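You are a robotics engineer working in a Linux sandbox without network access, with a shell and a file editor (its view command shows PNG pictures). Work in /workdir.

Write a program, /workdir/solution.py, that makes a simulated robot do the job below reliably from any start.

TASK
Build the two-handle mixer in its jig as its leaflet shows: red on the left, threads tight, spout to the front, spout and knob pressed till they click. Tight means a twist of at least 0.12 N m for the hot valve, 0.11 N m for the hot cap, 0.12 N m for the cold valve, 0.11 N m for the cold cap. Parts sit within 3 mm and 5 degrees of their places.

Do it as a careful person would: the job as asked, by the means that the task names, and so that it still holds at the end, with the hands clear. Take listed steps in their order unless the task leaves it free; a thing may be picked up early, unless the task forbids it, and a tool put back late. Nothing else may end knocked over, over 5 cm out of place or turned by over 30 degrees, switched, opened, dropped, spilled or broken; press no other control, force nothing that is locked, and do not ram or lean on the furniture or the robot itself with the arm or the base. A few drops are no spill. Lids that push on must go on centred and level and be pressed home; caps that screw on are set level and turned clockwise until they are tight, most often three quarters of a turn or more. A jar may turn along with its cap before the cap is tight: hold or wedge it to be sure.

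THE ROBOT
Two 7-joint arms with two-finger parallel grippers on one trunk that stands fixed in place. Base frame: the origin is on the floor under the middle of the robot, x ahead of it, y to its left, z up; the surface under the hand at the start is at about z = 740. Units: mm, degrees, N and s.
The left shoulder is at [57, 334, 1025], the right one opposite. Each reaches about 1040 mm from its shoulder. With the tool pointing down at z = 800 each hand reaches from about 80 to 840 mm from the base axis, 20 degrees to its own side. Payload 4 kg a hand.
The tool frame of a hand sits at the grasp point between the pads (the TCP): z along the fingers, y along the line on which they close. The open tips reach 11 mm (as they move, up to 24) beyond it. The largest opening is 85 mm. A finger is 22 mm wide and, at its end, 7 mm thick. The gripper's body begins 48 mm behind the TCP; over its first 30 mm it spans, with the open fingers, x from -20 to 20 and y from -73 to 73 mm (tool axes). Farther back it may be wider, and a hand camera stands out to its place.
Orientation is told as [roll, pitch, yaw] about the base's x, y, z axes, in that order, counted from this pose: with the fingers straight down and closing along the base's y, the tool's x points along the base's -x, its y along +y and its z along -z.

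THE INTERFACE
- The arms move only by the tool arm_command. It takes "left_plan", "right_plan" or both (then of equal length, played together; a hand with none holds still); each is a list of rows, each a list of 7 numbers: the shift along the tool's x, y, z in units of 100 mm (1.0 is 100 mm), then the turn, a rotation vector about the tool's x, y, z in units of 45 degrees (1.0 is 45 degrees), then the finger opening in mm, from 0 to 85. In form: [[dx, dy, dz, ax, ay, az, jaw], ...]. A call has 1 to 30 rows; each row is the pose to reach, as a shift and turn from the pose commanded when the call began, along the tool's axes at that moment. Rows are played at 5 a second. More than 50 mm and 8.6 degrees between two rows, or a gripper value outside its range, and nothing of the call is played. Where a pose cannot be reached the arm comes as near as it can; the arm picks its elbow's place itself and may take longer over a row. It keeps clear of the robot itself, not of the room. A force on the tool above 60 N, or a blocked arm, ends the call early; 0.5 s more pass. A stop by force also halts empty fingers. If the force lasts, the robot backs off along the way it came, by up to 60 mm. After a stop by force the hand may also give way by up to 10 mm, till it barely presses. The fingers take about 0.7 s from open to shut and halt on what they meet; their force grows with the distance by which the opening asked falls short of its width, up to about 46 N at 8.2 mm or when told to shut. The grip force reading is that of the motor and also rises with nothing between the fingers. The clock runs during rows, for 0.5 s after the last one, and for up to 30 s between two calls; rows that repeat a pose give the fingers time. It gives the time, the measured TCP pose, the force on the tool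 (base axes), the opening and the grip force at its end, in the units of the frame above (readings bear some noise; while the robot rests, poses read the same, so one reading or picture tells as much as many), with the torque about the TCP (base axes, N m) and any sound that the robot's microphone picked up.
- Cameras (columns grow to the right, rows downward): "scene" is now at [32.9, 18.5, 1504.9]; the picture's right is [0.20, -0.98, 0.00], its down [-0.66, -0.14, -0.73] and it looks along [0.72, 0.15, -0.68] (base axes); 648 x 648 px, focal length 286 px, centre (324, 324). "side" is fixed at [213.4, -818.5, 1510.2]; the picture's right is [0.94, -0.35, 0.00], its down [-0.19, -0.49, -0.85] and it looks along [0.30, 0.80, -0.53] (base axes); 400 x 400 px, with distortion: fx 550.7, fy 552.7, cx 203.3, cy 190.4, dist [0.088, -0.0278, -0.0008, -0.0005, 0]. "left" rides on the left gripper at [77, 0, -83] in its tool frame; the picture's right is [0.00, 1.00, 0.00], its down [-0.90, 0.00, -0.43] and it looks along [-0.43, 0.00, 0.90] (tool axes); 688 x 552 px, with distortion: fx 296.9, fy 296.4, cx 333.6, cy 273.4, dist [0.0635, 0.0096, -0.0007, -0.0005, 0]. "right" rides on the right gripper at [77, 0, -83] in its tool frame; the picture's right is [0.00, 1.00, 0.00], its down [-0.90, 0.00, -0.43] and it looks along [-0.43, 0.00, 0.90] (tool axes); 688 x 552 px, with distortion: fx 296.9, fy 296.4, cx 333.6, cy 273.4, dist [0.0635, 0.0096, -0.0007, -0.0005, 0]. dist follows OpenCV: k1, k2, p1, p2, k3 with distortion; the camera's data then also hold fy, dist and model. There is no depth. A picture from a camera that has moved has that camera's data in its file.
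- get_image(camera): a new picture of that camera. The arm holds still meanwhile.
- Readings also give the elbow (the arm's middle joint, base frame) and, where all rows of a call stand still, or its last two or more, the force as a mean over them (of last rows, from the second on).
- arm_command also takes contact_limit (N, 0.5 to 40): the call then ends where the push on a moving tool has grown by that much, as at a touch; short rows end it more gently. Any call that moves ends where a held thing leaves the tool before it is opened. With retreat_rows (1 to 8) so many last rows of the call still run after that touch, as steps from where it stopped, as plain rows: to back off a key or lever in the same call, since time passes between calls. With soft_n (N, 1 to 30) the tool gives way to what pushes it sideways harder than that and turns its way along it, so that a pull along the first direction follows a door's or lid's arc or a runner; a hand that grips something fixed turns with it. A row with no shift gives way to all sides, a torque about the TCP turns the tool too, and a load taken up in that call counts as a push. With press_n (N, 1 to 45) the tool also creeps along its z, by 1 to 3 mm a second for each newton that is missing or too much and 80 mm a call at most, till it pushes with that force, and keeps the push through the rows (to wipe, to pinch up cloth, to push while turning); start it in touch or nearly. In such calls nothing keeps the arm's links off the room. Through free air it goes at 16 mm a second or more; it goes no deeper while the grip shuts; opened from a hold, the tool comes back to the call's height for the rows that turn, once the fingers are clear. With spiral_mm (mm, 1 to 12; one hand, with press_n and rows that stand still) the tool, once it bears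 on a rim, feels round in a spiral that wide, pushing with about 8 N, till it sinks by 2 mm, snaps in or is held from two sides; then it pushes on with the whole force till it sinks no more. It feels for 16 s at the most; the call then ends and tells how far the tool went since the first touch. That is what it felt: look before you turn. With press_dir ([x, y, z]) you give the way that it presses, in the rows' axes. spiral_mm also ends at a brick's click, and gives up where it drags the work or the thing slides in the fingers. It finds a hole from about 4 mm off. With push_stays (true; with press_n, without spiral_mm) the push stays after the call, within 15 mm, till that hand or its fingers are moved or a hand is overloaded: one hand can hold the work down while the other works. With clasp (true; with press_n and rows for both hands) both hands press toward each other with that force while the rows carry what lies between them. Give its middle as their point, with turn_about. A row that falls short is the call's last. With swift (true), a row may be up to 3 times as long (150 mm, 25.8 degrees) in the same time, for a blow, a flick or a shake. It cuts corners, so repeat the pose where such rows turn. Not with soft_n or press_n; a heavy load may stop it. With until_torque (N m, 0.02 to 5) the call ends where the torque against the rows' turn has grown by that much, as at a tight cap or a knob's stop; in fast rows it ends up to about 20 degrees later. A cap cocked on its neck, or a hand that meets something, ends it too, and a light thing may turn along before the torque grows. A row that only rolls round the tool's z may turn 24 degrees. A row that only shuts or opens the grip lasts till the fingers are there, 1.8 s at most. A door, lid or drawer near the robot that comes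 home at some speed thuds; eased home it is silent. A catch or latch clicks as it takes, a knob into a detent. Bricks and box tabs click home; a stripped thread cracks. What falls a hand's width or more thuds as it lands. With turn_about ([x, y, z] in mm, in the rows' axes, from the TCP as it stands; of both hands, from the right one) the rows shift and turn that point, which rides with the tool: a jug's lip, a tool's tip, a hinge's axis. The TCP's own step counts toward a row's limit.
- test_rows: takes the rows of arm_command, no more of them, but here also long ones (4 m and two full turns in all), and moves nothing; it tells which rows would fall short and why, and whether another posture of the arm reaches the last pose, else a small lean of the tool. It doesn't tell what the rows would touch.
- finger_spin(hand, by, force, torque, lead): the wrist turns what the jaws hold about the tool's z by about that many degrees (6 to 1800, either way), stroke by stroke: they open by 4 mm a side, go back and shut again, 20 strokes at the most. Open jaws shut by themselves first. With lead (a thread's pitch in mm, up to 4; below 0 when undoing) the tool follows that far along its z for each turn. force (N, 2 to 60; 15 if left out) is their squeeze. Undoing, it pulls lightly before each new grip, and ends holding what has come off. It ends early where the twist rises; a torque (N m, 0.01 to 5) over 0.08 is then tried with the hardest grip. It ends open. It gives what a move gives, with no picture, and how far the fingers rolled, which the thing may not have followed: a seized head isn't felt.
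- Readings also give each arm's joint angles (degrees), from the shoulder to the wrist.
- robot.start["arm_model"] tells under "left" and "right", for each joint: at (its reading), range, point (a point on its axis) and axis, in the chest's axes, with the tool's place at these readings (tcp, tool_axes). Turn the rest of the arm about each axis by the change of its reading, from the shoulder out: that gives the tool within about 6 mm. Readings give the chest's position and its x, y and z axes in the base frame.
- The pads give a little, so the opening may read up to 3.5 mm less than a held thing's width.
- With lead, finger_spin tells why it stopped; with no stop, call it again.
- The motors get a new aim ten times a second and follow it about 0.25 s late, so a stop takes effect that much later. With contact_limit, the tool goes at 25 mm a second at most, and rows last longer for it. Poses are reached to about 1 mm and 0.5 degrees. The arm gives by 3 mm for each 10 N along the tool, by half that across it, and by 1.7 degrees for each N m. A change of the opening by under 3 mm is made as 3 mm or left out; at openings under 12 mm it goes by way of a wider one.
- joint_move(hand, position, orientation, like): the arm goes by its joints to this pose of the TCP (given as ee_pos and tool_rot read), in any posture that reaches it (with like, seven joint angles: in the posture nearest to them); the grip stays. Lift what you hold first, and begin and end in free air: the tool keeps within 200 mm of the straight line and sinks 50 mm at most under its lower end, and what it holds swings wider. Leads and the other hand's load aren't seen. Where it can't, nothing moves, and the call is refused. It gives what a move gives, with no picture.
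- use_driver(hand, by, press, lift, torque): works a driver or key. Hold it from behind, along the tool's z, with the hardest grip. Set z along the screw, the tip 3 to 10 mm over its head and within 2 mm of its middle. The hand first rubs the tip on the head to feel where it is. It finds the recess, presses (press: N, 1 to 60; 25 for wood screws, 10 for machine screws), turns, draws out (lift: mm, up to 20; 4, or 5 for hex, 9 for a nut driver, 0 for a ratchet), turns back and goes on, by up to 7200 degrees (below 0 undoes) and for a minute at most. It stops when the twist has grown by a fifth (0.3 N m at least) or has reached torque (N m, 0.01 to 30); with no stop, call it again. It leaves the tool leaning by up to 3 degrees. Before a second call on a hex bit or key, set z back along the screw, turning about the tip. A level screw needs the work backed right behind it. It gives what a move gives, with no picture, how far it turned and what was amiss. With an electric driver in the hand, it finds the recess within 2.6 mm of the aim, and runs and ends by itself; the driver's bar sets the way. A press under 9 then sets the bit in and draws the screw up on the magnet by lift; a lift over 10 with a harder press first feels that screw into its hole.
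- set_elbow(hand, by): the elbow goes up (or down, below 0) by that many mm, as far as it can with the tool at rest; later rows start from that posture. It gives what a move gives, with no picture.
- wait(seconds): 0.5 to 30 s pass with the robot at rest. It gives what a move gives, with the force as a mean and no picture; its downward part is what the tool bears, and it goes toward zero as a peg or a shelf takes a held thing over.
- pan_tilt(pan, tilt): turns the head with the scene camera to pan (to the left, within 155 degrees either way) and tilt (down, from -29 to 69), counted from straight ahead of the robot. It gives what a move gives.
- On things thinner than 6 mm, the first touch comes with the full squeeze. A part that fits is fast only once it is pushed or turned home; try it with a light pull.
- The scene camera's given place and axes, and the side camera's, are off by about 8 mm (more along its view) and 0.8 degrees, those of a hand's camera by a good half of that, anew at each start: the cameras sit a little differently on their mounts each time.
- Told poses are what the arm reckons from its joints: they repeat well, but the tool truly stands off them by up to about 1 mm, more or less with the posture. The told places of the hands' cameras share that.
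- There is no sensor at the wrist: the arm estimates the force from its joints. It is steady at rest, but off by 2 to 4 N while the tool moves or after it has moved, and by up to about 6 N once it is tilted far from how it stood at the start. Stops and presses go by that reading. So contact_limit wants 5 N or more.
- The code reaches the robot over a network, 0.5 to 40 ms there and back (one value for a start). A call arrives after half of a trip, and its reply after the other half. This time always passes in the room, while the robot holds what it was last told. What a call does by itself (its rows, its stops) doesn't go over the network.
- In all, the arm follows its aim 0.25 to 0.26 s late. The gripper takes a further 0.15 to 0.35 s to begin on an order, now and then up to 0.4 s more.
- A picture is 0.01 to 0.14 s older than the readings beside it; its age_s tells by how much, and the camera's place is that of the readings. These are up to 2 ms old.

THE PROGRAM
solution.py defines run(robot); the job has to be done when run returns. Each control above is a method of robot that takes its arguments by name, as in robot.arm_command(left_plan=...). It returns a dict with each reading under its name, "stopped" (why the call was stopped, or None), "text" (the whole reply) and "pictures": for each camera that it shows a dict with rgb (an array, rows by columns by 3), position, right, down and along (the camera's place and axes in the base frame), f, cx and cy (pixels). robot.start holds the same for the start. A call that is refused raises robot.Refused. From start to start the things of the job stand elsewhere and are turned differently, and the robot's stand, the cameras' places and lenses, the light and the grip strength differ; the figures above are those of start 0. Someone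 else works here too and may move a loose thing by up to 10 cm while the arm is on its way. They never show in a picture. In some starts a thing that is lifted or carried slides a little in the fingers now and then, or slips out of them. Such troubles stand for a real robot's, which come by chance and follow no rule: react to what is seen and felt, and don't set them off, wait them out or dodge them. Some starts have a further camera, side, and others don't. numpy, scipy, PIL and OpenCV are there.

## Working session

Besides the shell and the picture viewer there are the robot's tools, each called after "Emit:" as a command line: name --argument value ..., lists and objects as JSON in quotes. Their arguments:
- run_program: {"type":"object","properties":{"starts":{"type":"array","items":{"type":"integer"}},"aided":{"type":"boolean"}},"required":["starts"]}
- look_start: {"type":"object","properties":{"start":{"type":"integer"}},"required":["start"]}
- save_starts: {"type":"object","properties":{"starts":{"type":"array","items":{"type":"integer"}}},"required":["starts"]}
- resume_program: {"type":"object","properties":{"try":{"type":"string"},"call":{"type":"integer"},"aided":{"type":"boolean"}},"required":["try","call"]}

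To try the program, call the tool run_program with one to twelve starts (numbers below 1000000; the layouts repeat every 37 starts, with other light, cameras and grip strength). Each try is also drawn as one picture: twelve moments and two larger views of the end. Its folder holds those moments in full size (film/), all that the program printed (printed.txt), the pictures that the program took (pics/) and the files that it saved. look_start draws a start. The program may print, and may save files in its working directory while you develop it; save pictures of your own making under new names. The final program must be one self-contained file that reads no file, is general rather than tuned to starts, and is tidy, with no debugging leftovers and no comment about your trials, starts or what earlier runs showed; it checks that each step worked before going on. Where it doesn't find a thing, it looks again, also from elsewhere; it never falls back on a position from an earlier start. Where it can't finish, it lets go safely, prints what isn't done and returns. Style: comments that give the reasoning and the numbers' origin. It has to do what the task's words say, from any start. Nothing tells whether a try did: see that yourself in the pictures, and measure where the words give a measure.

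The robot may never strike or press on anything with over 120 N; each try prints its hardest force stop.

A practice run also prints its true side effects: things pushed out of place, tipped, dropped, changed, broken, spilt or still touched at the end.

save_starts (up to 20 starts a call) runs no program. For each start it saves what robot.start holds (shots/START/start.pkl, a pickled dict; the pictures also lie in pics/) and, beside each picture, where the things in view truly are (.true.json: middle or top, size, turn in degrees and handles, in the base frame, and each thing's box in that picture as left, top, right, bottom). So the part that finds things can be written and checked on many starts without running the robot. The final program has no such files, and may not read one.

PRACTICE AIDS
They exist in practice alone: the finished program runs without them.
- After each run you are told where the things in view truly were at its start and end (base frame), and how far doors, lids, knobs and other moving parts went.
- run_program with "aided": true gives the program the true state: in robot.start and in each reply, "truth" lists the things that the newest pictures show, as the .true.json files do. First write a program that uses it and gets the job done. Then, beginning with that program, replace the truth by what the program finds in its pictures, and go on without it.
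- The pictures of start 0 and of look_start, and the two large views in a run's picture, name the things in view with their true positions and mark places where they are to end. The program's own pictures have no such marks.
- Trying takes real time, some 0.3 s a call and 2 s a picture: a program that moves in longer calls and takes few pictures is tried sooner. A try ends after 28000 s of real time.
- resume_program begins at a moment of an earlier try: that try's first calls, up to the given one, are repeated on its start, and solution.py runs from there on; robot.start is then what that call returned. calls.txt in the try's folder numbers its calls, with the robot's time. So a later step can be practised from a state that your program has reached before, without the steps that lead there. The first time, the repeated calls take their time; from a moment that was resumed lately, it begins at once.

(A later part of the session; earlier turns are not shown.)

```bash
cd /workdir && cat src/a_base.py; cat zdev.py; cat mk.sh
```

```text
import itertools
from contextlib import suppress
from functools import cache, cached_property
from typing import NamedTuple

import cv2
import numpy as np
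from scipy import ndimage
from scipy.optimize import least_squares
from scipy.spatial import cKDTree

# ------------------------------------------------------------------------------------------
# Geometry. Millimetres and degrees; a pose is a 4 x 4 matrix.
# ------------------------------------------------------------------------------------------
X, Y, Z = np.eye(3)


def unit(v):
    return v / (np.linalg.norm(v, axis=-1, keepdims=True) + 1e-12)


def shifted(x=0.0, y=0.0, z=0.0):
    pose = np.eye(4)
    pose[:3, 3] = x, y, z
    return pose


def turned(axis, degrees=1.0):
    """The turn by the rotation vector axis * degrees."""
    pose = np.eye(4)
    pose[:3, :3] = cv2.Rodrigues(np.radians(np.asarray(axis, float) * degrees))[0]
    return pose


def turned_about(point, axis, degrees=1.0):
    return shifted(*point) @ turned(axis, degrees) @ shifted(*-np.asarray(point))


def spun(pose, turns):
    return [pose @ turned(Z, turn) for turn in turns]


def rotation_vector(pose):
    return np.degrees(cv2.Rodrigues(np.ascontiguousarray(pose[:3, :3]))[0].ravel())


def apply(pose, points):
    return np.asarray(points) @ pose[:3, :3].T + pose[:3, 3]


def angle(a, b):
    return np.degrees(np.arccos(min(max(a @ b / np.sqrt((a @ a) * (b @ b)), -1.0), 1.0)))


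def swing(a, b):
    """The shortest turn that takes direction a to direction b."""
    return turned(unit(np.cross(a, b)), angle(a, b))


def heading(v):
    return np.degrees(np.arctan2(v[1], v[0]))


def wrap(degrees, period=360.0):
    return (degrees + period / 2) % period - period / 2


def tilt(pose):
    return angle(pose[:3, 2], Z)


inv = np.linalg.inv

# ------------------------------------------------------------------------------------------
# Shapes. The sizes were measured in close pictures taken with a calibrated hand camera.
# ------------------------------------------------------------------------------------------
# PLAIN has no colour to go by; VAGUE has no edge sharp enough to fit either.
CHROME, BRASS, RED, BLUE, WHITE, WOOD, HOLE, LETTER, PLAIN, VAGUE = range(10)


def lathe(profile, material, place=np.eye(4), facets=36):
    """Rings of a turned solid. A profile point is (r, z) or (r, z, material from here on);
    r < 0 stands for a hexagon with that distance to its flats."""
    phi = np.arange(facets) * 360.0 / facets
    circle = np.stack([np.cos(np.radians(phi)), np.sin(np.radians(phi)), 0 * phi], 1)
    hexagon = circle / np.cos(np.radians(wrap(phi, 60)))[:, None]
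    rings, materials = [], []
    for r, z, *change in profile:
        material = change[0] if change else material
        rings.append(apply(place, (circle * r if r >= 0 else hexagon * -r) + z * Z))
        materials.append(material)
    return rings, materials


def block(depth, width, bottom, top, material, corner=0.0, place=np.eye(4), hollow=0.0):
    """Rings of a box, with its upright corners rounded; the middle of its top may be left out."""
    half = np.array([depth, width]) / 2
    corners = half * [[1, -1], [1, 1], [-1, 1], [-1, -1], [1, -1]]
    line = np.vstack([np.linspace(a, b, int(np.linalg.norm(b - a) / 4), endpoint=False)
                      for a, b in zip(corners, corners[1:])])
    if corner:
        core = np.clip(line, corner - half, half - corner)
        line = core + corner * unit(line - core)
    rings = [apply(place, np.c_[line * scale, np.full(len(line), z)])
             for scale, z in ((hollow, bottom), (1, bottom), (1, top), (hollow, top))]
    return rings, [material] * 4


class Shape:
    """A surface made of sheets of rings: its faces, its possible edges and its voxels."""

    VOXEL = 0.8

    def __init__(self, *sheets, opaque=True):
        faces, edges, self.grids, self.opaque = [], [], [], opaque
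        for rings, materials in sheets:
            grid, paint = [rings[0]], []
            for a, b, material in zip(rings, rings[1:], materials):
                steps = int(np.ceil(np.linalg.norm(b - a, axis=1).max() / 3))
                grid += list(np.linspace(a, b, steps + 1)[1:])
                paint += [material] * steps
            grid = np.array(grid)
            self.grids.append(grid)
            ahead = np.roll(grid, -1, 1)
            area = np.cross(ahead[:-1] - grid[1:], ahead[1:] - grid[:-1]) / 2
            normal = unit(area)
            paint = np.broadcast_to(np.array(paint)[:, None, None], normal.shape[:2] + (1,))
            middle = (grid[1:] + grid[:-1] + ahead[1:] + ahead[:-1]) / 4
            faces.append(np.dstack([middle, area, paint]).reshape(-1, 7))
            # Each edge with its ends, its two faces and their materials: round, then along.
            edges.append(np.dstack([grid[1:-1], ahead[1:-1], normal[:-1], normal[1:],
                                    paint[:-1], paint[1:]]).reshape(-1, 14))
            edges.append(np.dstack([grid[:-1], grid[1:], np.roll(normal, 1, 1), normal,
                                    paint, paint]).reshape(-1, 14))
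        faces, edges = np.vstack(faces), np.vstack(edges)
        self.points, self.paint = faces[:, :3], faces[:, 6].astype(int)
        self.normals, self.areas = unit(faces[:, 3:6]), np.linalg.norm(faces[:, 3:6], axis=1)
        edges = edges[(edges[:, 12:] != VAGUE).any(1)]
        self.edge_points = (edges[:, :3] + edges[:, 3:6]) / 2
        self.edge_steps = edges[:, 3:6] - edges[:, :3]
        self.edge_faces = edges[:, 6:12].reshape(-1, 2, 3)
        self.creased = ((self.edge_faces.prod(1).sum(1) < np.cos(np.radians(25)))
                        | (edges[:, 12] != edges[:, 13]) & (edges[:, 13] != LETTER))
        vertices = np.vstack([grid.reshape(-1, 3) for grid in self.grids])
        self.low, self.high = vertices.min(0), vertices.max(0)
        self.centre = (self.low + self.high) / 2
        self.radius = np.linalg.norm(vertices - self.centre, axis=1).max()
        # One vertex for each 2.5 mm cell is dense enough to test clearances.
        self.cloud = vertices[np.unique(np.round(vertices / 2.5), axis=0, return_index=True)[1]]
        self.sample = self.cloud[np.linspace(0, len(self.cloud) - 1, 48).astype(int)]

    @cached_property
    def voxels(self):
        solid = np.zeros(((self.high - self.low) / self.VOXEL).astype(int) + 4, bool)
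        for grid in self.grids:
            closed = np.concatenate([grid, grid[:, :1]], 1).astype(np.float32)
            dense = cv2.resize(closed, None, fx=8, fy=6).reshape(-1, 3)
            solid[tuple(((dense - self.low) / self.VOXEL + 1.5).astype(int).T)] = True
        return ndimage.binary_fill_holes(solid)

    def hides(self, points, eye):
        """Which of the points (in the shape's frame) this solid hides from the eye."""
        ray = unit(eye - points)
        with np.errstate(divide="ignore", invalid="ignore"):
            ends = np.stack([(self.low - points) / ray, (self.high - points) / ray])
        enter, leave = np.maximum(ends.min(0).max(1), 0.5), ends.max(0).min(1)
        hidden = (leave > enter) & self.opaque
        if hidden.any():
            steps = np.linspace(enter[hidden], leave[hidden], int(min(self.radius, 40)) + 10)
            cells = (points[hidden] + steps[..., None] * ray[hidden] - self.low) / self.VOXEL + 1.5
            hidden[hidden] = self.voxels[tuple(cells.astype(int).T)].any(1)
        return hidden

    def outline(self, eye):
        """Indices of the edges that show from the eye: creases and the silhouette."""
        facing = np.einsum("nij,nj->ni", self.edge_faces, eye - self.edge_points) > 0
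        drawn = np.flatnonzero((facing[:, 0] != facing[:, 1]) | (facing[:, 0] & self.creased))
        lifted = self.edge_points[drawn] + 1.2 * unit(self.edge_faces[drawn].sum(1))
        return drawn[~self.hides(lifted, eye)]


def valve_shape(colour):
    return Shape(lathe([(0, 0), (8, 0), (9, 1), (9, 12), (-11, 12), (-11, 21, colour), (-11, 32),
                        (6.5, 32), (6.5, 37.7), (3.8, 37.7, BRASS), (3.8, 57), (2.6, 57),
                        (2.6, 66.2), (1.8, 67), (0, 67)], BRASS))


def cap_shape(colour):
    return Shape(lathe([(0, 0), (3.3, 0, colour), (12, 0), (12, 13), (10.6, 15), (4, 15, LETTER),
                        (0, 15)], HOLE))


def handle_shape():
    hub = lathe([(4.3, 1.2), (5.5, 0), (11, 0), (11, 20), (5.5, 20), (4.3, 18.8), (4.3, 1.2)],
                CHROME)
    arm = [(0, 9), (3.5, 9)] + [(5.5 * np.sin(phi), 23.5 - 5.5 * np.cos(phi))
                                for phi in np.linspace(0.69, np.pi, 9)]
    return Shape(hub, *(lathe(arm, CHROME, shifted(z=10) @ turned(Z, spin) @ turned(Y, 90), 16)
                        for spin in (0, 90, 180, 270)))


def spout_stem():
    """Spigot, collar and riser."""
    return lathe([(0, 0), (8, 0), (9, 1), (9, 26, CHROME), (16, 26), (16, 29), (9, 37), (9, 113)],
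                 BRASS, facets=24)


def spout_shape():
    """The stem on the z axis, a half circle towards x, and the nozzle."""
    rings, materials = spout_stem()
    tube = rings[-1]
    rings += [apply(turned_about((45, 0, 113), Y, bend), tube) for bend in range(6, 181, 6)]
    nozzle, _ = lathe([(9, 118), (10.7, 118), (10.7, 133), (0, 133)], CHROME,
                      turned_about((45, 0, 113), Y, 180), 24)
    rings += nozzle
    return Shape((rings, materials + [CHROME] * (len(rings) - len(materials))))


def tube(x, y, outer, inner, bottom, top, material):
    return lathe([(inner, bottom), (outer, bottom), (outer, top), (inner, top), (inner, bottom)],
                 material, shifted(x, y))


TABLE_TOP = 740.0
# The work frame lies on the board's top, under the spout's hub; x points to the back.
BOARD_LOW, BOARD_HIGH = np.array([-120.0, -340.0]), np.array([200.0, 340.0])
BOARD_THICKNESS = 10.0
PORT_Y, PORT_TOP, PLATE_TOP, HUB_TOP = 51.0, 70.0, 56.0, 86.0
GUIDE_X, GUIDE_TOP = 34.0, 63.0
HOT_HOLDER, COLD_HOLDER = (-65.0, 140.0), (-65.0, -140.0)
ROD_STAND, SPOUT_STAND = (130.0, -150.0), (140.0, 140.0)
PEG_X, PEG_Y = 25.0, 160.0


def fixture_shapes():
    """What is fixed to the board: the body in its jig, and the parts' wooden holders."""
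    def socket(x, y, outer, mouth, bore, top, material, sides):
        return lathe([(0, 38), (outer, 38, sides), (outer, top, material), (mouth, top, VAGUE),
                      (bore, top - mouth + bore), (bore, 40), (0, 40)], VAGUE, shifted(x, y))

    sheets = {
        "hot port": socket(0, PORT_Y, 14.5, 10.6, 9.5, PORT_TOP, BRASS, BRASS),
        "cold port": socket(0, -PORT_Y, 14.5, 10.6, 9.5, PORT_TOP, BRASS, BRASS),
        "hot holder": tube(*HOT_HOLDER, 17, 9.5, 0, 13, WOOD),
        "cold holder": tube(*COLD_HOLDER, 17, 9.5, 0, 13, WOOD),
        "rod stand": tube(*ROD_STAND, 10, 3, 0, 24, WOOD),
        "spout stand": tube(*SPOUT_STAND, 17, 9.5, 0, 24, WOOD),
        "hub": socket(0, 0, 16, 10.7, 9.5, HUB_TOP, CHROME, VAGUE),
        "guide": socket(GUIDE_X, 0, 8, 4, 3.3, GUIDE_TOP, CHROME, VAGUE),
        "jig": block(50, 170, 0, 36, WOOD),
        "plate": block(51, 159, 36, PLATE_TOP, VAGUE, corner=14),
        "hot peg": tube(PEG_X, PEG_Y, 3.5, 0.1, 0, 12, VAGUE),
        "cold peg": tube(PEG_X, -PEG_Y, 3.5, 0.1, 0, 12, VAGUE),
    }
    return {name: Shape(sheet) for name, sheet in sheets.items()}


SHAPES = {
    "hot valve": valve_shape(RED),
    "cold valve": valve_shape(BLUE),
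    "shroud": Shape(lathe([(19.5, 0), (21.7, 0), (19, 32.3), (16, 38), (7, 38), (7, 36), (15, 36),
                           (17, 32), (19.5, 0)], CHROME)),
    "handle": handle_shape(),
    "hot cap": cap_shape(RED),
    "cold cap": cap_shape(BLUE),
    "rod": Shape(lathe([(0, 0), (2.5, 0), (2.5, 81), (5, 81), (5, 85), (2.5, 85), (2.5, 94),
                        (1.5, 95), (0, 95)], CHROME, facets=20)),
    "knob": Shape(lathe([(0, 10), (2.8, 10), (2.8, 0), (7.5, 0), (7.5, 15.5), (4, 20), (0, 20)],
                        WHITE, facets=24)),
    "ring": Shape(lathe([(16.8, 1), (17.8, 0), (21, 0), (21, 16), (17.8, 16), (16.8, 15),
                         (16.8, 1)], CHROME, facets=48)),
    "spout": spout_shape(),
    "stem": Shape(spout_stem()),
}
FIXTURES = fixture_shapes()
BOARD = Shape(block(*BOARD_HIGH - BOARD_LOW, -BOARD_THICKNESS, 0, PLAIN, hollow=0.99,
                    place=shifted(*(BOARD_LOW + BOARD_HIGH) / 2)), opaque=False)
# The leaflet, 420 mm wide, leans back behind the board, up to 60 mm off its middle.
LEAFLET = np.array([(222 + 0.6 * z, y, z) for y in range(-270, 271, 10) for z in range(0, 270, 10)])


class Thing:
    """A shape at a pose. Its tag stays the same wherever it is put."""

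    def __init__(self, kind, pose, shape=None, tag=None):
        self.kind, self.pose, self.shape = kind, pose, shape or SHAPES[kind]
        self.tag = tag or object()

    def at(self, pose):
        return Thing(self.kind, pose, self.shape, self.tag)

    @property
    def centre(self):
        return apply(self.pose, self.shape.centre)

    @property
    def cloud(self):
        return apply(self.pose, self.shape.cloud)

    @property
    def sample(self):
        return apply(self.pose, self.shape.sample)


# ------------------------------------------------------------------------------------------
# The hand, in its tool frame, as measured in pictures taken by the other hand.
# ------------------------------------------------------------------------------------------
CAMERA_IN_TOOL = np.array([77.0, 0.0, -83.0])
PAD_HALF_WIDTH, PAD_LENGTH = 11.0, 37.0


def tip_reach(opening):
    """How far the tips stand beyond the TCP: the fingers swing on 57 mm links, which gives
    the stated 11 mm when open and 24 mm when nearly shut."""
    return np.sqrt(57.15 ** 2 - (opening / 2 - 5.4) ** 2) - 32.5


def hand_boxes(opening):
    """The hand as boxes [low, high] for y >= 0; the other half is their mirror image."""
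    y, tip = opening / 2, tip_reach(opening)
    return np.array([
        [(-11, y, tip - 38), (11, y + 7, tip)],                     # pad
        [(-9, y + 7, tip - 38), (9, y + 14.5, tip - 6)],            # finger behind the pad
        [(-14, y + 1, tip - 54), (14, y + 31, tip - 38)],           # knuckle
        [(-18, y * 0.7, -48), (18, min(y + 43, 76), tip - 54)],     # links
        [(-20, 0, -100), (20, min(y + 56, 76), -48)],               # palm
        [(-42, 0, -350), (42, 42, -98)],                            # wrist
        [(-56, 0, -120), (-30, 20, -83)],                           # plug
        [(30, 0, -128), (98, 14, -83)],                             # camera and its bracket
        [(30, 0, -168), (80, 47, -136)],                            # the arm's sensor head
    ], float)


def both_halves(boxes):
    mirrored = boxes.copy()
    mirrored[:, :, 1] = -boxes[:, ::-1, 1]
    return np.concatenate([boxes, mirrored])


# ---- development harness (not part of the final file) ----
import pickle as _pk, time as _tm, traceback as _tb, resource as _rs
np.set_printoptions(precision=1, suppress=True, linewidth=200, legacy='1.25')
_run, _print = run, print
def _unpack(fn,upto):
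    T=[]; f=open(fn,'rb')
    while len(T)<upto: T.append(_pk.load(f))
    return T
def _decoded(r): return dict(r,pictures={c:dict(p,rgb=cv2.imdecode(p['rgb'],1)) for c,p in r['pictures'].items()})
class _Proxy:
    def __init__(s, robot, tape=None):
        s._r=robot; s.Refused=robot.Refused; s.log=open('log.txt','w'); s.f=open('tape.pkl','wb'); s.n=0; s.old=tape or []
        s.start=_decoded(s.old[0][2]) if s.old else robot.start
        s.record('start',{},s.start); s.t0=_tm.process_time(); s.now=0; s.w0=_tm.time()
    def record(s,name,kw,r):
        pics={c:dict(p,rgb=cv2.imencode('.png',np.ascontiguousarray(p['rgb']),[cv2.IMWRITE_PNG_COMPRESSION,1])[1]) for c,p in (r.get('pictures') or {}).items()}
        _pk.dump((name,kw,dict(r,pictures=pics)),s.f); s.f.flush(); s.n+=1
    def __getattr__(s, name):
        def call(**kw):
            while s.n<len(s.old) and s.old[s.n][0]=='dev': s.record('dev',s.old[s.n][1],_decoded(s.old[s.n][2]))
            n=s.n
            if n<len(s.old):
                if s.old[n][0]!=name: raise SystemExit(f'tape differs at {n}: {name} / {s.old[n][0]}')
                r=_decoded(s.old[n][2])
            else:
                if s.now>_BUDGET: raise SystemExit('budget')
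                r=getattr(s._r,name)(**kw)
            s.now=r.get('time_s',s.now)
            s.record(name,kw,r)
            h=kw.get('hand') or kw.get('camera') or ('left' if 'left_plan' in kw else 'right')
            if h in ('left','right') and h+'_ee_pos' in r:
                notes=[l[:110] for l in r['text'].split('\n') if not l.startswith(('left_','right_','time_s','chest','head pan','stops so')) and 'joints allow' not in l]
                rows=kw.get(h+'_plan',[]); o={k:v for k,v in kw.items() if not k.endswith('_plan') and k not in('hand','camera','press_dir')}
                s.log.write(f"{n} t{r['time_s']} w{_tm.time()-s.w0:.0f} {h[0].upper()} {name[:5]}{len(rows) or ''} {o or ''} {r[h+'_ee_pos']} {r[h+'_tool_rot']} F{r[h+'_ft_force']} T{r[h+'_torque'][2]} g{r[h+'_finger_gap']} q{[round(q) for q in r[h+'_joint angles']]} e{[round(q) for q in r[h+'_elbow']]} {notes or ''}\n".replace(', ',','))
                if _SPY and 'truth' in r and n>=len(s.old) and rows and 885<r[h+'_ee_pos'][2]<900 and rows[-1][6] in (0,34) and 23<r[h+'_finger_gap']<35.5 and not 25<r[h+'_finger_gap']<33.3:
                    p=s._r.get_image(camera=h); s.record('dev',{'camera':h},p)
                    s.log.write(f"## {[(t['name'][:6],t['centre'][1:],t['yaw']) for t in p['truth'] if t['name'] in ('cross handle','hot valve','cold valve','hot cap','cold cap') and abs(t['centre'][1]-r[h+'_ee_pos'][1])<30]}\n")
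            else: s.log.write(f'{n} {name} {r["text"][:300]!r}\n')
            s.log.flush(); return r
        return call
_RESUME=None; _BUDGET=3500; _SPY=False; _DROPS=0.45; _SEED=1
_rng=np.random.default_rng(0); _dropped=set(); _travel=travel
def travel(arm,scene,goal,load=None):
    if not(load and _DROPS and load.kind+str(len(scene.mounted)) not in _dropped): return _travel(arm,scene,goal,load)
    _dropped.add(load.kind+str(len(scene.mounted)))
    if _rng.random()>_DROPS: return _travel(arm,scene,goal,load)
    def sweep(poses):
        del arm.sweep
        k=int(_rng.integers(1,len(poses)+1)); arm.sweep(poses[:k]); where=arm.pose[:3,3]
        arm.jaw=min(arm.gap+16,85); arm.sweep((poses[k:]+poses[-1:]*3)[:3]); arm.grip(arm.jaw); arm.call('wait',seconds=1.0); arm.grip(0)
        print('DROP',load.kind,k,len(poses),apply(inv(scene.work),where))
        raise Trouble('the part slipped out of the fingers')
    arm.sweep=sweep
    try: _travel(arm,scene,goal,load)
    finally: arm.__dict__.pop('sweep',None)
def run(robot):
    global print,_rng
    P=_Proxy(robot,_unpack(_RESUME[0],_RESUME[1]+1) if _RESUME else None)
    _rng=np.random.default_rng(int(abs(P.start['left_ee_pos'][0])*10)+_SEED)
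    def print(*a,**k):
        P.log.write('# '+' '.join(map(str,a))+'\n'); P.log.flush(); lines.append(' '.join(map(str,a)))
    lines=[]
    try: _run(P)
    except BaseException: print(_tb.format_exc())
    _print(lines[-1][-300:] if lines else '', f'| cpu {_tm.process_time()-P.t0:.0f}s {_rs.getrusage(0).ru_maxrss//1024}MB')
#!/bin/bash
cat src/[a-h]_*.py zdev.py > solution.py
if [ -n "$1" ]; then echo "_RESUME=('/workdir/runs/$1/tape.pkl',$2)" >> solution.py; fi
python -c "import ast;ast.parse(open('solution.py').read())"
```

```bash
cd /workdir && cat src/b_vision.py
```

```text
# ------------------------------------------------------------------------------------------
# Vision. Chrome mirrors whatever is near, so things are known by their edges: a shape is laid
# over several pictures at once, and colour only tells the painted parts from each other.
# ------------------------------------------------------------------------------------------
DIRECTIONS = 8     # edge directions that the search tells apart
SEARCH_STEP = 2.0  # and the places


def screened(points, eye, things):
    """Which of the points the things hide from the eye."""
    hidden = np.zeros(len(points), bool)
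    if len(points):
        rays = unit(eye - points)
        for thing in things:
            aside = np.linalg.norm(np.cross(thing.centre - points, rays), axis=1)
            if aside.min() < thing.shape.radius:
                local = inv(thing.pose)
                hidden |= thing.shape.hides(apply(local, points + 1.5 * rays), apply(local, eye))
    return hidden


class View:
    """A picture from a hand's camera, or from the head's if no arm is given."""

    def __init__(self, picture, arm=None):
        self.arm = arm
        self.tool, self.opening = (arm.pose, arm.gap) if arm else (None, None)
        self.rgb = np.ascontiguousarray(picture["rgb"])
        self.size = np.array(self.rgb.shape[1::-1])
        self.focal = np.array([picture["f"], picture.get("fy", picture["f"])])
        self.middle = np.array([picture["cx"], picture["cy"]]) - 0.5  # told from a pixel's corner
        self.distortion = picture.get("dist", np.zeros(5))
        self.told = shifted(*picture["position"])
        self.told[:3, :3] = np.stack([picture[axis] for axis in ("right", "down", "along")], 1)

    @property
    def camera(self):
        return self.told @ self.arm.mount if self.arm else self.told

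    def pixels(self, points):
        """Where points given in the camera's frame show."""
        k1, k2, p1, p2, _ = self.distortion
        depth = np.maximum(points[..., 2], 1.0)
        x, y = np.clip(points[..., 0] / depth, -3, 3), np.clip(points[..., 1] / depth, -3, 3)
        r2 = x * x + y * y
        grow = 1 + k1 * r2 + k2 * r2 * r2
        return self.middle + self.focal * np.stack(
            [x * grow + 2 * p1 * x * y + p2 * (r2 + 2 * x * x),
             y * grow + 2 * p2 * x * y + p1 * (r2 + 2 * y * y)], -1)

    def project(self, points):
        return self.pixels(apply(inv(self.camera), points))

    def shows(self, points, margin=None):
        """Which points lie in the picture and not behind the hand."""
        uv = self.project(points)
        border = 6 + (margin or 0)
        inside = ((uv > border) & (uv < self.size - 1 - border)).all(-1)
        to_tool = inv(self.tool)
        eye = apply(to_tool, self.camera[:3, 3])
        rays = apply(to_tool, points) - eye + 1e-9
        margin = self.arm.mount_doubt if margin is None else margin
        for low, high in both_halves(hand_boxes(self.opening)[:5]):
            ends = np.stack([(low - margin - eye) / rays, (high + margin - eye) / rays])
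            enter, leave = ends.min(0).max(-1), ends.max(0).min(-1)
            inside &= ~((enter < leave) & (enter < 1) & (leave > 0))
        return inside

    @cached_property
    def image(self):
        """The square root evens out the contrast between shadow and light."""
        roots = cv2.GaussianBlur(np.sqrt(self.rgb.astype(np.float32) + 4), (0, 0), 0.8)
        return (1024 * roots).astype(np.int16)

    def gradient(self):
        """Size and direction of the colour gradient."""
        smooth = cv2.GaussianBlur(self.image.astype(np.float32), (0, 0), 0.6)
        gx, gy = (cv2.Sobel(smooth, -1, *order) / 8 for order in ((1, 0), (0, 1)))
        xx, yy, xy = (np.einsum("ijk,ijk->ij", a, b) for a, b in ((gx, gx), (gy, gy), (gx, gy)))
        size = np.sqrt((xx + yy + np.hypot(xx - yy, 2 * xy)) / 2)
        return size, np.arctan2(2 * xy, xx - yy) / 2

    @cached_property
    def grain(self):
        """Most of a picture is bare board or table, so the median gradient is its noise."""
        return max(float(np.median(self.gradient()[0][:self.size[1] // 2])), 38.0)

    @cached_property
    def edges(self):
        """Thin edges, from 0 (grain, soft shadows) to 255 (sharp and clear)."""
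        size, direction = self.gradient()
        u, v = np.meshgrid(*(np.arange(n, dtype=np.float32) for n in self.size))
        du, dv = np.cos(direction), np.sin(direction)
        beside = {k: cv2.remap(size, u + k * du, v + k * dv, cv2.INTER_LINEAR)
                  for k in (-3, -1, 1, 3)}
        height = (size - np.minimum(beside[-3], beside[3])) / self.grain
        crest = (size >= beside[-1]) & (size > beside[1])
        return (255 * crest * np.clip((height - 1.5) / 3, 0, 1)).astype(np.uint8)

    @cached_property
    def edge_maps(self):
        """For each direction, how near an edge of about that direction is, from 0 to 255.
        The slack is what SEARCH_STEP makes in pixels on the table."""
        slack = SEARCH_STEP * 0.8 * self.focal[0] / (self.camera[2, 3] - TABLE_TOP)
        slack = np.clip(slack, 1.5, 3.5)
        reach = np.arange(-int(2 * slack), int(2 * slack) + 1)
        maps, direction = [], self.gradient()[1]
        for k in range(DIRECTIONS):
            agree = np.cos(direction - k * np.pi / DIRECTIONS) ** 2
            found = (self.edges * np.clip((agree - 0.72) / 0.2, 0, 1)).astype(np.uint8)
            for axis in (0, 1):
                fading = [cv2.convertScaleAbs(found, alpha=np.exp(-0.5 * (d / slack) ** 2))
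                          for d in reach]
                found = np.max([np.roll(image, d, axis) for image, d in zip(fading, reach)], 0)
            maps.append(found)
        return np.array(maps)

    @cached_property
    def paints(self):
        """For each pixel, one bit for each material whose colour it has. Colours are logarithms
        of red and blue over green, less the board's, which takes out the light's and the camera's
        cast. So measured, the table and the knob lie at (0.1, -0.2), wood at (0.3, -0.5), brass
        at (0.35, -1.2), red at (1.3, -0.3) and blue at (-0.5, 0.5); the limits lie between."""
        r, g, b = cv2.split(np.log((cv2.GaussianBlur(self.rgb, (0, 0), 0.8) + np.float32(3))
                                   / (self.arm.board_colour + 3).astype(np.float32)))
        x, y = r - g, b - g
        red = x + 0.45 * y > 0.25
        blue = (y > 0.2) | ((y > 0.03) & (y + 0.6 * x > 0.09))
        grey = ~red & ~blue & (y > -0.36)
        # A cap's white letter is a thin stroke in which even the weakest channel is bright.
        weakest = np.log(self.rgb.min(2) + np.float32(10))
        stroke = cv2.morphologyEx(weakest, cv2.MORPH_TOPHAT, np.ones((11, 11))) > 0.5
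        letter = ndimage.maximum_filter(stroke, 9)
        maps = {HOLE: ~letter, LETTER: letter, CHROME: grey, RED: red, BLUE: blue,
                BRASS: ~red & (y < -0.55), WOOD: ~red & (y < -0.3) & (y > -0.8),
                WHITE: grey & (y < -0.07) & (g > -0.45)}
        return sum(found.astype(np.uint8) << material for material, found in maps.items())

    def strangeness(self, known, points):
        """How many edges that the known things don't account for lie round each point: their
        length in a square of 30 mm, in units of its side."""
        edges = self.edges.copy()
        for thing in known:
            cloud = apply(inv(self.camera) @ thing.pose, thing.shape.cloud)
            uv = self.pixels(cloud[cloud[:, 2] > 30]).astype(np.int32)
            for u, v in uv[((uv > -5) & (uv < self.size + 5)).all(1)].tolist():
                cv2.circle(edges, (u, v), 4, 0, -1)
        total = cv2.integral(edges) / 255
        half = 15 * self.focal[0] / np.linalg.norm(points - self.camera[:3, 3], axis=1)[:, None]
        (u0, v0), (u1, v1) = (np.clip(self.project(points) + d, 0, self.size).astype(int).T
                              for d in (-half, half))
        return (total[v1, u1] - total[v0, u1] - total[v1, u0] + total[v0, u0]) / (2 * half[:, 0])

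    def sample(self, image, uv):
        u, v = np.clip(np.round(uv), 0, self.size - 1).astype(int).T
        return image[v.T, u.T]

    def hidden(self, points, others):
        return ~self.shows(points) | screened(points, self.camera[:3, 3], others)

    def outline(self, thing, others=()):
        """The thing's visible edge points (in its own frame), their pixels, the edges' normals
        in the picture, and their lengths in pixels."""
        shape = thing.shape
        drawn = shape.outline(apply(inv(thing.pose), self.camera[:3, 3]))
        drawn = drawn[~self.hidden(apply(thing.pose, shape.edge_points[drawn]), others)]
        points = shape.edge_points[drawn]
        to_camera = inv(self.camera) @ thing.pose
        uv = self.pixels(apply(to_camera, points))
        step = 2 * (self.pixels(apply(to_camera, points + shape.edge_steps[drawn] / 2)) - uv)
        return points, uv, unit(step[:, ::-1] * [-1, 1]), np.linalg.norm(step, axis=1)

    def nearest_edges(self, uv, normals, reach):
        """For each pixel the offset along its normal to the likeliest edge within reach, and
        how clear (0 to 1) that edge is."""
        offsets = np.arange(-reach - 3, reach + 3.01, 0.5)
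        lines = uv[:, None] + offsets[:, None] * normals[:, None]
        along = (normals[:, ::-1] * [-1, 1])[:, None]
        rows = [cv2.remap(self.image, (lines + k * along).astype(np.float32), None,
                          cv2.INTER_CUBIC, borderMode=cv2.BORDER_REPLICATE).astype(np.float32)
                for k in (-1.5, 0, 1.5)]
        profile = sum(rows) / 3
        slope = np.linalg.norm(profile[:, 2:] - profile[:, :-2], axis=2)
        sideways = np.linalg.norm(rows[2] - rows[0], axis=2)[:, 5:-5] / 3
        left, mid, right = slope[:, 3:-5], slope[:, 4:-4], slope[:, 5:-3]
        height = (mid - np.minimum(slope[:, :-8], slope[:, 8:])) / self.grain
        clear = (np.clip((height - 1.0) / 3, 0, 1) * (mid >= left) * (mid > right)
                 * np.clip(2 - 3.5 * sideways / (mid + 1e-6), 0, 1))
        offsets = offsets[5:-5] + 0.25 * (left - right) / np.minimum(left - 2 * mid + right, -1e-6)
        pick = np.argmax(clear * mid ** 0.3 * np.exp(-np.minimum((offsets / reach) ** 2, 9)), 1)
        index = np.arange(len(uv))
        return offsets[index, pick], clear[index, pick]


def solve(things, views, to_camera, x, spread, reaches, update, others):
    """Edge fit of parameters x, which are expected within the spread of 0. The things are given
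    in one frame, which to_camera(x, view) takes to a camera's and update(x) to the base's.
    Each round looks for edges within a shorter reach."""
    spread = np.asarray(spread, float)
    for reach in reaches:
        pairs, frame = [], update(x)
        for thing, view in itertools.product(things, views):
            placed = thing.at(frame @ thing.pose)
            points, uv, normals, length = view.outline(
                placed, [other for other in others if other.tag is not thing.tag])
            if len(points):
                offset, clear = view.nearest_edges(uv, normals, reach)
                pairs.append((view, apply(thing.pose, points), uv + offset[:, None] * normals,
                              normals, clear * np.minimum(length, 5) / 5))
        if not pairs:
            break

        def misses(x):
            return np.concatenate([
                ((view.pixels(apply(to_camera(x, view), points)) - edge) * normals).sum(1)
                for view, points, edge, normals, _ in pairs])

        trust = np.concatenate([pair[-1] for pair in pairs])
        miss = misses(x)
        slopes = np.stack([(misses(x + 0.01 * e) - miss) / 0.01 for e in np.eye(len(x))], 1)
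        step = np.zeros(len(x))
        for _ in range(6):  # reweighted least squares: stray edges lose their say
            weight = trust / (1 + ((miss + slopes @ step) / (0.3 * reach)) ** 2)
            step = -np.linalg.solve(slopes.T * weight @ slopes + np.diag(spread ** -2),
                                    slopes.T @ (weight * miss) + x / spread ** 2)
        x = x + step
    update(x)
    return x


def refine(thing, views, others=(), spread=(5, 5, 5, 10, 10, 10), reaches=(4, 3, 2, 1.5, 1.5),
           axes=np.eye(4)):
    """The thing moved to where it fits the pictures best. spread is how far it may be off,
    along and about the given axes through its centre."""
    pivot = axes.copy()
    pivot[:3, 3] = thing.centre
    rest = inv(pivot) @ thing.pose
    to_view = {view: inv(view.camera) for view in views}

    def pose(x):
        return pivot @ shifted(*x[:3]) @ turned(x[3:]) @ rest

    x = solve([thing.at(np.eye(4))], views, lambda x, view: to_view[view] @ pose(x), np.zeros(6),
              spread, reaches, pose, others)
    return thing.at(pose(x))


def agreement(thing, views, others=()):
    """The share of the thing's visible outline that has an edge under it."""
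    others = [other for other in others if other.tag is not thing.tag]
    found = total = 0.0
    for view in views:
        points, uv, normals, length = view.outline(thing, others)
        if len(points):
            offset, clear = view.nearest_edges(uv, normals, 2.0)
            found += length @ (clear * np.exp(-np.minimum((offset / 1.3) ** 2, 9)))
            total += length.sum()
    return found / max(total, 40.0)  # under 40 pixels of outline prove little


def likeness(thing, views, others=()):
    """The agreement of the outline, lessened by the share of the surface that is off colour."""
    others = [other for other in others if other.tag is not thing.tag]
    right = []
    for view in views:
        eye = apply(inv(thing.pose), view.camera[:3, 3]) - thing.shape.centre
        _, _, faces, paint = sketch(thing.shape, tuple(np.round(8 * unit(eye))))
        faces = apply(thing.pose, faces)
        seen = ~view.hidden(faces, others)
        u, v = np.round(view.project(faces[seen])).astype(int).T
        right += list(view.paints[v, u] >> paint[seen] & 1)
    return agreement(thing, views, others) * sum(right) / max(len(right), 4)


@cache
def sketch(shape, direction):
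    """A few points of the outline as seen from a direction, the edges' ways there, and a few
    points of the surface with their paint."""
    eye = shape.centre + 250 * unit(np.array(direction))
    drawn = shape.outline(eye)
    facing = (shape.normals * unit(eye - shape.points)).sum(1)
    faces = np.flatnonzero((facing > 0.3) & (shape.paint < PLAIN))
    faces = faces[~shape.hides(shape.points[faces] + 1.2 * shape.normals[faces], eye)]
    length = np.linalg.norm(np.cross(shape.edge_steps[drawn], unit(eye - shape.centre)), axis=1)

    def spread(indices, weights, count):
        total = np.cumsum(weights)
        return indices[np.searchsorted(total, (np.arange(count) + 0.5) / count * total[-1])]

    area, paint = (facing * shape.areas)[faces], shape.paint[faces]
    drawn = spread(drawn, length, 64)
    faces = spread(faces, area / np.bincount(paint, area)[paint], 24)  # each paint counts alike
    return shape.edge_points[drawn], shape.edge_steps[drawn], shape.points[faces], shape.paint[faces]


def slide(shape, poses, views, reach):
    """Slide the shape over the table from each pose, by up to reach either way.
    Returns each pose's best score and that pose moved to its best place."""
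    steps = np.arange(-reach, reach + 0.1, SEARCH_STEP)
    shifts = np.stack(np.meshgrid(steps, steps, [0.0]), -1).reshape(-1, 3)
    centre = apply(poses[0], shape.centre)
    edge_score = paint_score = 0.0
    for view in views:
        width, area = view.size[0], view.size.prod()
        to_camera = inv(view.camera) @ poses
        eyes = np.round(8 * unit(inv(to_camera)[:, :3, 3] - shape.centre))
        points, ways, faces, paint = map(np.array, zip(*(sketch(shape, tuple(eye)) for eye in eyes)))
        uv, ahead, face_uv = (
            view.pixels(local @ to_camera[:, :3, :3].transpose(0, 2, 1) + to_camera[:, None, :3, 3])
            for local in (points, points + ways / 2, faces))
        way = ahead - uv
        sector = np.round(np.arctan2(way[..., 0], -way[..., 1]) / np.pi * DIRECTIONS) % DIRECTIONS
        moves = (np.round(view.project(centre + shifts) - view.project(centre)) @ (1, width))

        def slid(maps, pixels, layer=0):
            index = (layer * area + np.round(pixels) @ (1, width)).astype(np.int32)
            return maps.take(index[..., None] + moves.astype(np.int32), mode="clip")

        edge_score += slid(view.edge_maps, uv, sector).mean(1) / 255 / len(views)
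        right = slid(view.paints, face_uv) >> paint[..., None].astype(np.uint8) & 1
        paint_score += right.mean(1) / len(views)
    score = edge_score * paint_score ** 2
    best = poses.copy()
    best[:, :3, 3] += shifts[score.argmax(1)]
    return score.max(1), best
```

```bash
cd /workdir && cat ed.py; for f in t48.py t53.py t54.py stage.py bench.py; do echo "--- $f"; cat $f; done; ls v/cases | tr '\n' ' '
```

```text
def sub(fn, old, new, count=1):
    fn='/workdir/src/'+fn if '/' not in fn else fn
    s=open(fn).read()
    assert old in s, (fn, old[:70])
    open(fn,'w').write(s.replace(old,new) if count==0 else s.replace(old,new,count))
def between(fn, a, b, new):
    fn='/workdir/src/'+fn if '/' not in fn else fn
    s=open(fn).read()
    i=s.index(a); j=s.index(b,i+1) if b else len(s)
    open(fn,'w').write(s[:i]+new+s[j:])
--- t48.py
exec(open('dry.py').read().split("if __name__")[0])
def stage(name,hub=(700,50)):
    r=dict(T0); arms=[Arm(None,r,n) for n in('left','right')]; scene=Scene(shifted(*hub,750)); scene.keep_out=[]
    for st in STEPS:
        if st.name==name: return arms,scene,st
        scene.mounted[st.name]=Thing(st.kind,shifted(st.x,st.y,st.home))
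def lying(scene,kind,x,y,yaw,lie=0):
    p=scene.work@shifted(x,y)@turned(Z,yaw)@LIES[kind][lie]@shifted(*-SHAPES[kind].centre); c=apply(p,SHAPES[kind].cloud)
    return Thing(kind,raised(p,-(c[:,2]-scene.floor(c)).min()))
def lean(t): return round(angle(t[:3,2],-Z))
if __name__=='__main__':
  for hub in ((700,50),(600,-50)):
    for kind,(x,y) in (('rod',(-80,-40)),('rod',(80,-160)),('spout',(-40,240))):
        arms,scene,st=stage(kind,hub); out=[]
        for yaw in range(0,360,60):
            part=lying(scene,kind,x,y,yaw); scene.loose=[part]; t0=time.time()
            plan=plan_move(arms,scene,part,seat_berths(st,scene))
            out.append(plan and (plan.arm.name[0],round(plan.cost,1),plan.grip.low,lean(plan.take@plan.grasp),lean(plan.put@plan.grasp)))
        print(hub,kind,x,y,out,flush=True)
--- t53.py
exec(open('stage.py').read())
def show(plan,direct,part,scene,t0):
    if not plan: return f'None {time.time()-t0:.0f}s'
    tool=plan.take@plan.grasp
    return f"{'D' if direct else 'F'}{plan.arm.name[0]} c{plan.cost:.1f} w{plan.grip.narrow} lean{lean(tool)}/{lean(plan.put@plan.grasp)} at{np.round(apply(inv(part.pose)@tool,Z*18)).astype(int).tolist()} out{np.round(way_out(scene,part)).astype(int).tolist()} to{np.round(apply(inv(scene.work),plan.put[:3,3])).astype(int).tolist()} {time.time()-t0:.0f}s"
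if __name__=='__main__':
  r=dict(T0); arms=[Arm(None,r,n) for n in('left','right')]
  for fn in cases('search'):
    if tag(fn) not in sys.argv[1:]: continue
    c,scene,V=load(fn); n=len(scene.loose); search(c['arg'],scene,V)
    for part in scene.loose[n:]:
        t0=time.time(); st=next(s for s in STEPS if s.name not in scene.mounted)
        print(tag(fn),part.kind,round(err(part,V)),show(*plan_step(arms,scene,part,st,arms),part,scene,t0),flush=True)
        if part.kind=='spout': L=apply(inv(scene.work),part.cloud); print('  leaflet gap',((222+0.6*L[:,2]-L[:,0])/1.166).min().round(1))
--- t54.py
exec(open('stage.py').read())
ims=[]
for fn in cases('reloc'):
    if tag(fn) not in sys.argv[1:]: continue
    c,scene,V=load(fn); p=relocate(min(scene.loose,key=lambda t:np.abs(t.pose-c['arg'][1]).max()),scene,V)
    print(tag(fn),p and (p.centre,round(tilt(p.pose),1),round(heading(p.pose[:3,2])),round(p.cloud[:,2].min()-750,1)),[(t['centre'],t['yaw']) for v in V for t in v.truth if NAMES.get(t['name'])==c['arg'][0]])
    if p: ims+=[label(overlay(v,[p],sc=380),v.n) for v in V]
sheet(ims,W=1520)
--- stage.py
exec(open('bench.py').read())
T0=pickle.load(open('v/start0.pkl','rb'))
def stage(name,hub=(700,50)):
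    r=dict(T0); arms=[Arm(None,r,n) for n in('left','right')]; scene=Scene(shifted(*hub,750)); scene.keep_out=[]
    for st in STEPS:
        if st.name==name: return arms,scene,st
        scene.mounted[st.name]=Thing(st.kind,shifted(st.x,st.y,st.home))
def lying(scene,kind,x,y,yaw,lie=0):
    p=scene.work@shifted(x,y)@turned(Z,yaw)@LIES[kind][lie]@shifted(*-SHAPES[kind].centre); c=apply(p,SHAPES[kind].cloud)
    return Thing(kind,raised(p,-(c[:,2]-scene.floor(c)).min()))
def lean(t): return round(angle(t[:3,2],-Z))
--- bench.py
exec(open("dev.py").read())
import types
def load(fn):
    c=pickle.load(open(fn,'rb')); scene=Scene(c['work']); scene.keep_out=[]
    scene.loose=[Thing(*t) for t in c['loose']]; scene.mounted={k:Thing(*t) for k,t in c['mounted'].items()}
    V=[]
    for d in c['views']:
        v=View.__new__(View); v.__dict__.update(d); v.rgb=cv2.imdecode(d['rgb'],1)
        v.arm=types.SimpleNamespace(name=d['arm'][0],mount=d['arm'][1],board_colour=d['arm'][2],mount_doubt=2.0); V.append(v)
    return c,scene,V
def truths(V,kind):
    out=[]
    for v in V[::-1]:
        for t in v.truth or []:
            if NAMES.get(t['name'])==kind and not any(np.linalg.norm(np.subtract(o['centre'],t['centre']))<12 for o in out): out.append(t)
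    return out
def err(thing,V):
    return min([np.linalg.norm(thing.centre-t['centre']) for t in truths(V,thing.kind)]+[999])
def tag(fn): return fn.split('030_start')[1][:-4].replace('_search_0',':').replace('_reloc_0',':')
def cases(what,after=60): return [f for f in sorted(glob.glob(f'v/cases/*_{what}_*.pkl')) if int(f[-8:-4])>after]
030_start10_reloc_0052.pkl 030_start10_reloc_0080.pkl 030_start10_reloc_0136.pkl 030_start10_reloc_0159.pkl 030_start10_reloc_0215.pkl 030_start10_reloc_0234.pkl 030_start10_reloc_0252.pkl 030_start10_reloc_0271.pkl 030_start10_reloc_0289.pkl 030_start10_reloc_0340.pkl 030_start10_reloc_0391.pkl 030_start10_reloc_0416.pkl 030_start10_reloc_0455.pkl 030_start10_reloc_0472.pkl 030_start10_search_0047.pkl 030_start10_search_0072.pkl 030_start10_search_0076.pkl 030_start10_search_0155.pkl 030_start10_search_0491.pkl 030_start10_search_0495.pkl 030_start10_search_0499.pkl 030_start15_reloc_0052.pkl 030_start15_reloc_0080.pkl 030_start15_reloc_0143.pkl 030_start15_reloc_0210.pkl 030_start15_reloc_0234.pkl 030_start15_reloc_0252.pkl 030_start15_reloc_0276.pkl 030_start15_reloc_0299.pkl 030_start15_reloc_0325.pkl 030_start15_reloc_0353.pkl 030_start15_reloc_0372.pkl 030_start15_reloc_0390.pkl 030_start15_reloc_0430.pkl 030_start15_reloc_0449.pkl 030_start15_reloc_0510.pkl 030_start15_reloc_0534.pkl 030_start15_reloc_0564.pkl 030_start15_reloc_0612.pkl 030_start15_reloc_0684.pkl 030_start15_reloc_0715.pkl 030_start15_reloc_0759.pkl 030_start15_reloc_0776.pkl 030_start15_search_0047.pkl 030_start15_search_0076.pkl 030_start15_search_0229.pkl 030_start15_search_0272.pkl 030_start15_search_0294.pkl 030_start15_search_0344.pkl 030_start15_search_0348.pkl 030_start15_search_0381.pkl 030_start15_search_0386.pkl 030_start15_search_0426.pkl 030_start15_search_0529.pkl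 030_start15_search_0559.pkl 030_start15_search_0607.pkl 030_start17_reloc_0052.pkl 030_start17_reloc_0113.pkl 030_start17_reloc_0177.pkl 030_start17_reloc_0196.pkl 030_start17_reloc_0215.pkl 030_start17_reloc_0233.pkl 030_start17_reloc_0258.pkl 030_start17_reloc_0275.pkl 030_start17_reloc_0332.pkl 030_start17_reloc_0355.pkl 030_start17_reloc_0422.pkl 030_start17_reloc_0446.pkl 030_start17_reloc_0452.pkl 030_start17_reloc_0459.pkl 030_start17_search_0047.pkl 030_start17_search_0351.pkl 030_start17_search_0441.pkl 030_start21_reloc_0052.pkl 030_start21_reloc_0112.pkl 030_start21_reloc_0138.pkl 030_start21_reloc_0191.pkl 030_start21_reloc_0214.pkl 030_start21_reloc_0236.pkl 030_start21_reloc_0263.pkl 030_start21_reloc_0286.pkl 030_start21_reloc_0305.pkl 030_start21_reloc_0323.pkl 030_start21_reloc_0355.pkl 030_start21_reloc_0389.pkl 030_start21_reloc_0410.pkl 030_start21_reloc_0434.pkl 030_start21_reloc_0485.pkl 030_start21_reloc_0547.pkl 030_start21_reloc_0569.pkl 030_start21_reloc_0607.pkl 030_start21_reloc_0625.pkl 030_start21_search_0047.pkl 030_start21_search_0134.pkl 030_start21_search_0210.pkl 030_start21_search_0231.pkl 030_start21_search_0282.pkl 030_start21_search_0350.pkl 030_start21_search_0384.pkl 030_start21_search_0430.pkl 030_start32_reloc_0052.pkl 030_start32_reloc_0122.pkl 030_start32_reloc_0145.pkl 030_start32_reloc_0203.pkl 030_start32_reloc_0216.pkl 030_start32_reloc_0235.pkl 030_start32_reloc_0254.pkl 030_start32_reloc_0273.pkl 030_start32_reloc_0296.pkl 030_start32_reloc_0316.pkl 030_start32_reloc_0387.pkl 030_start32_reloc_0411.pkl 030_start32_reloc_0473.pkl 030_start32_reloc_0497.pkl 030_start32_reloc_0532.pkl 030_start32_reloc_0555.pkl 030_start32_reloc_0572.pkl 030_start32_search_0047.pkl 030_start32_search_0141.pkl 030_start32_search_0212.pkl 030_start32_search_0292.pkl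 030_start32_search_0407.pkl 030_start32_search_0551.pkl 030_start32_search_0591.pkl 030_start32_search_0595.pkl 030_start32_search_0599.pkl 030_start3_reloc_0052.pkl 030_start3_reloc_0075.pkl 030_start3_reloc_0134.pkl 030_start3_reloc_0186.pkl 030_start3_reloc_0205.pkl 030_start3_reloc_0223.pkl 030_start3_reloc_0246.pkl 030_start3_reloc_0269.pkl 030_start3_reloc_0292.pkl 030_start3_reloc_0312.pkl 030_start3_reloc_0336.pkl 030_start3_reloc_0393.pkl 030_start3_reloc_0449.pkl 030_start3_reloc_0471.pkl 030_start3_reloc_0494.pkl 030_start3_reloc_0532.pkl 030_start3_reloc_0550.pkl 030_start3_search_0047.pkl 030_start3_search_0071.pkl 030_start3_search_0242.pkl 030_start3_search_0288.pkl 030_start3_search_0332.pkl 030_start3_search_0490.pkl 030_start3_search_0570.pkl 030_start3_search_0574.pkl 030_start3_search_0578.pkl 030_start4_reloc_0052.pkl 030_start4_reloc_0078.pkl 030_start4_reloc_0134.pkl 030_start4_reloc_0182.pkl 030_start4_reloc_0206.pkl 030_start4_reloc_0223.pkl 030_start4_reloc_0235.pkl 030_start4_search_0047.pkl 030_start4_search_0074.pkl 030_start4_search_0201.pkl 030_start4_search_0219.pkl 030_start4_search_0232.pkl 030_start5_reloc_0052.pkl 030_start5_reloc_0106.pkl 030_start5_reloc_0129.pkl 030_start5_reloc_0151.pkl 030_start5_reloc_0226.pkl 030_start5_reloc_0250.pkl 030_start5_reloc_0269.pkl 030_start5_reloc_0289.pkl 030_start5_reloc_0312.pkl 030_start5_reloc_0331.pkl 030_start5_reloc_0354.pkl 030_start5_reloc_0415.pkl 030_start5_reloc_0438.pkl 030_start5_reloc_0513.pkl 030_start5_reloc_0540.pkl 030_start5_reloc_0563.pkl 030_start5_reloc_0602.pkl 030_start5_search_0047.pkl 030_start5_search_0125.pkl 030_start5_search_0147.pkl 030_start5_search_0246.pkl 030_start5_search_0308.pkl 030_start5_search_0434.pkl 030_start5_search_0559.pkl 030_start5_search_0621.pkl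 030_start6_reloc_0052.pkl 030_start6_reloc_0116.pkl 030_start6_reloc_0164.pkl 030_start6_reloc_0188.pkl 030_start6_reloc_0213.pkl 030_start6_reloc_0232.pkl 030_start6_reloc_0251.pkl 030_start6_reloc_0275.pkl 030_start6_reloc_0294.pkl 030_start6_reloc_0318.pkl 030_start6_reloc_0345.pkl 030_start6_reloc_0402.pkl 030_start6_reloc_0425.pkl 030_start6_reloc_0483.pkl 030_start6_reloc_0503.pkl 030_start6_reloc_0528.pkl 030_start6_search_0047.pkl 030_start6_search_0183.pkl 030_start6_search_0314.pkl 030_start6_search_0340.pkl 030_start6_search_0421.pkl 030_start6_search_0523.pkl 030_start6_search_0557.pkl 030_start6_search_0561.pkl 
```

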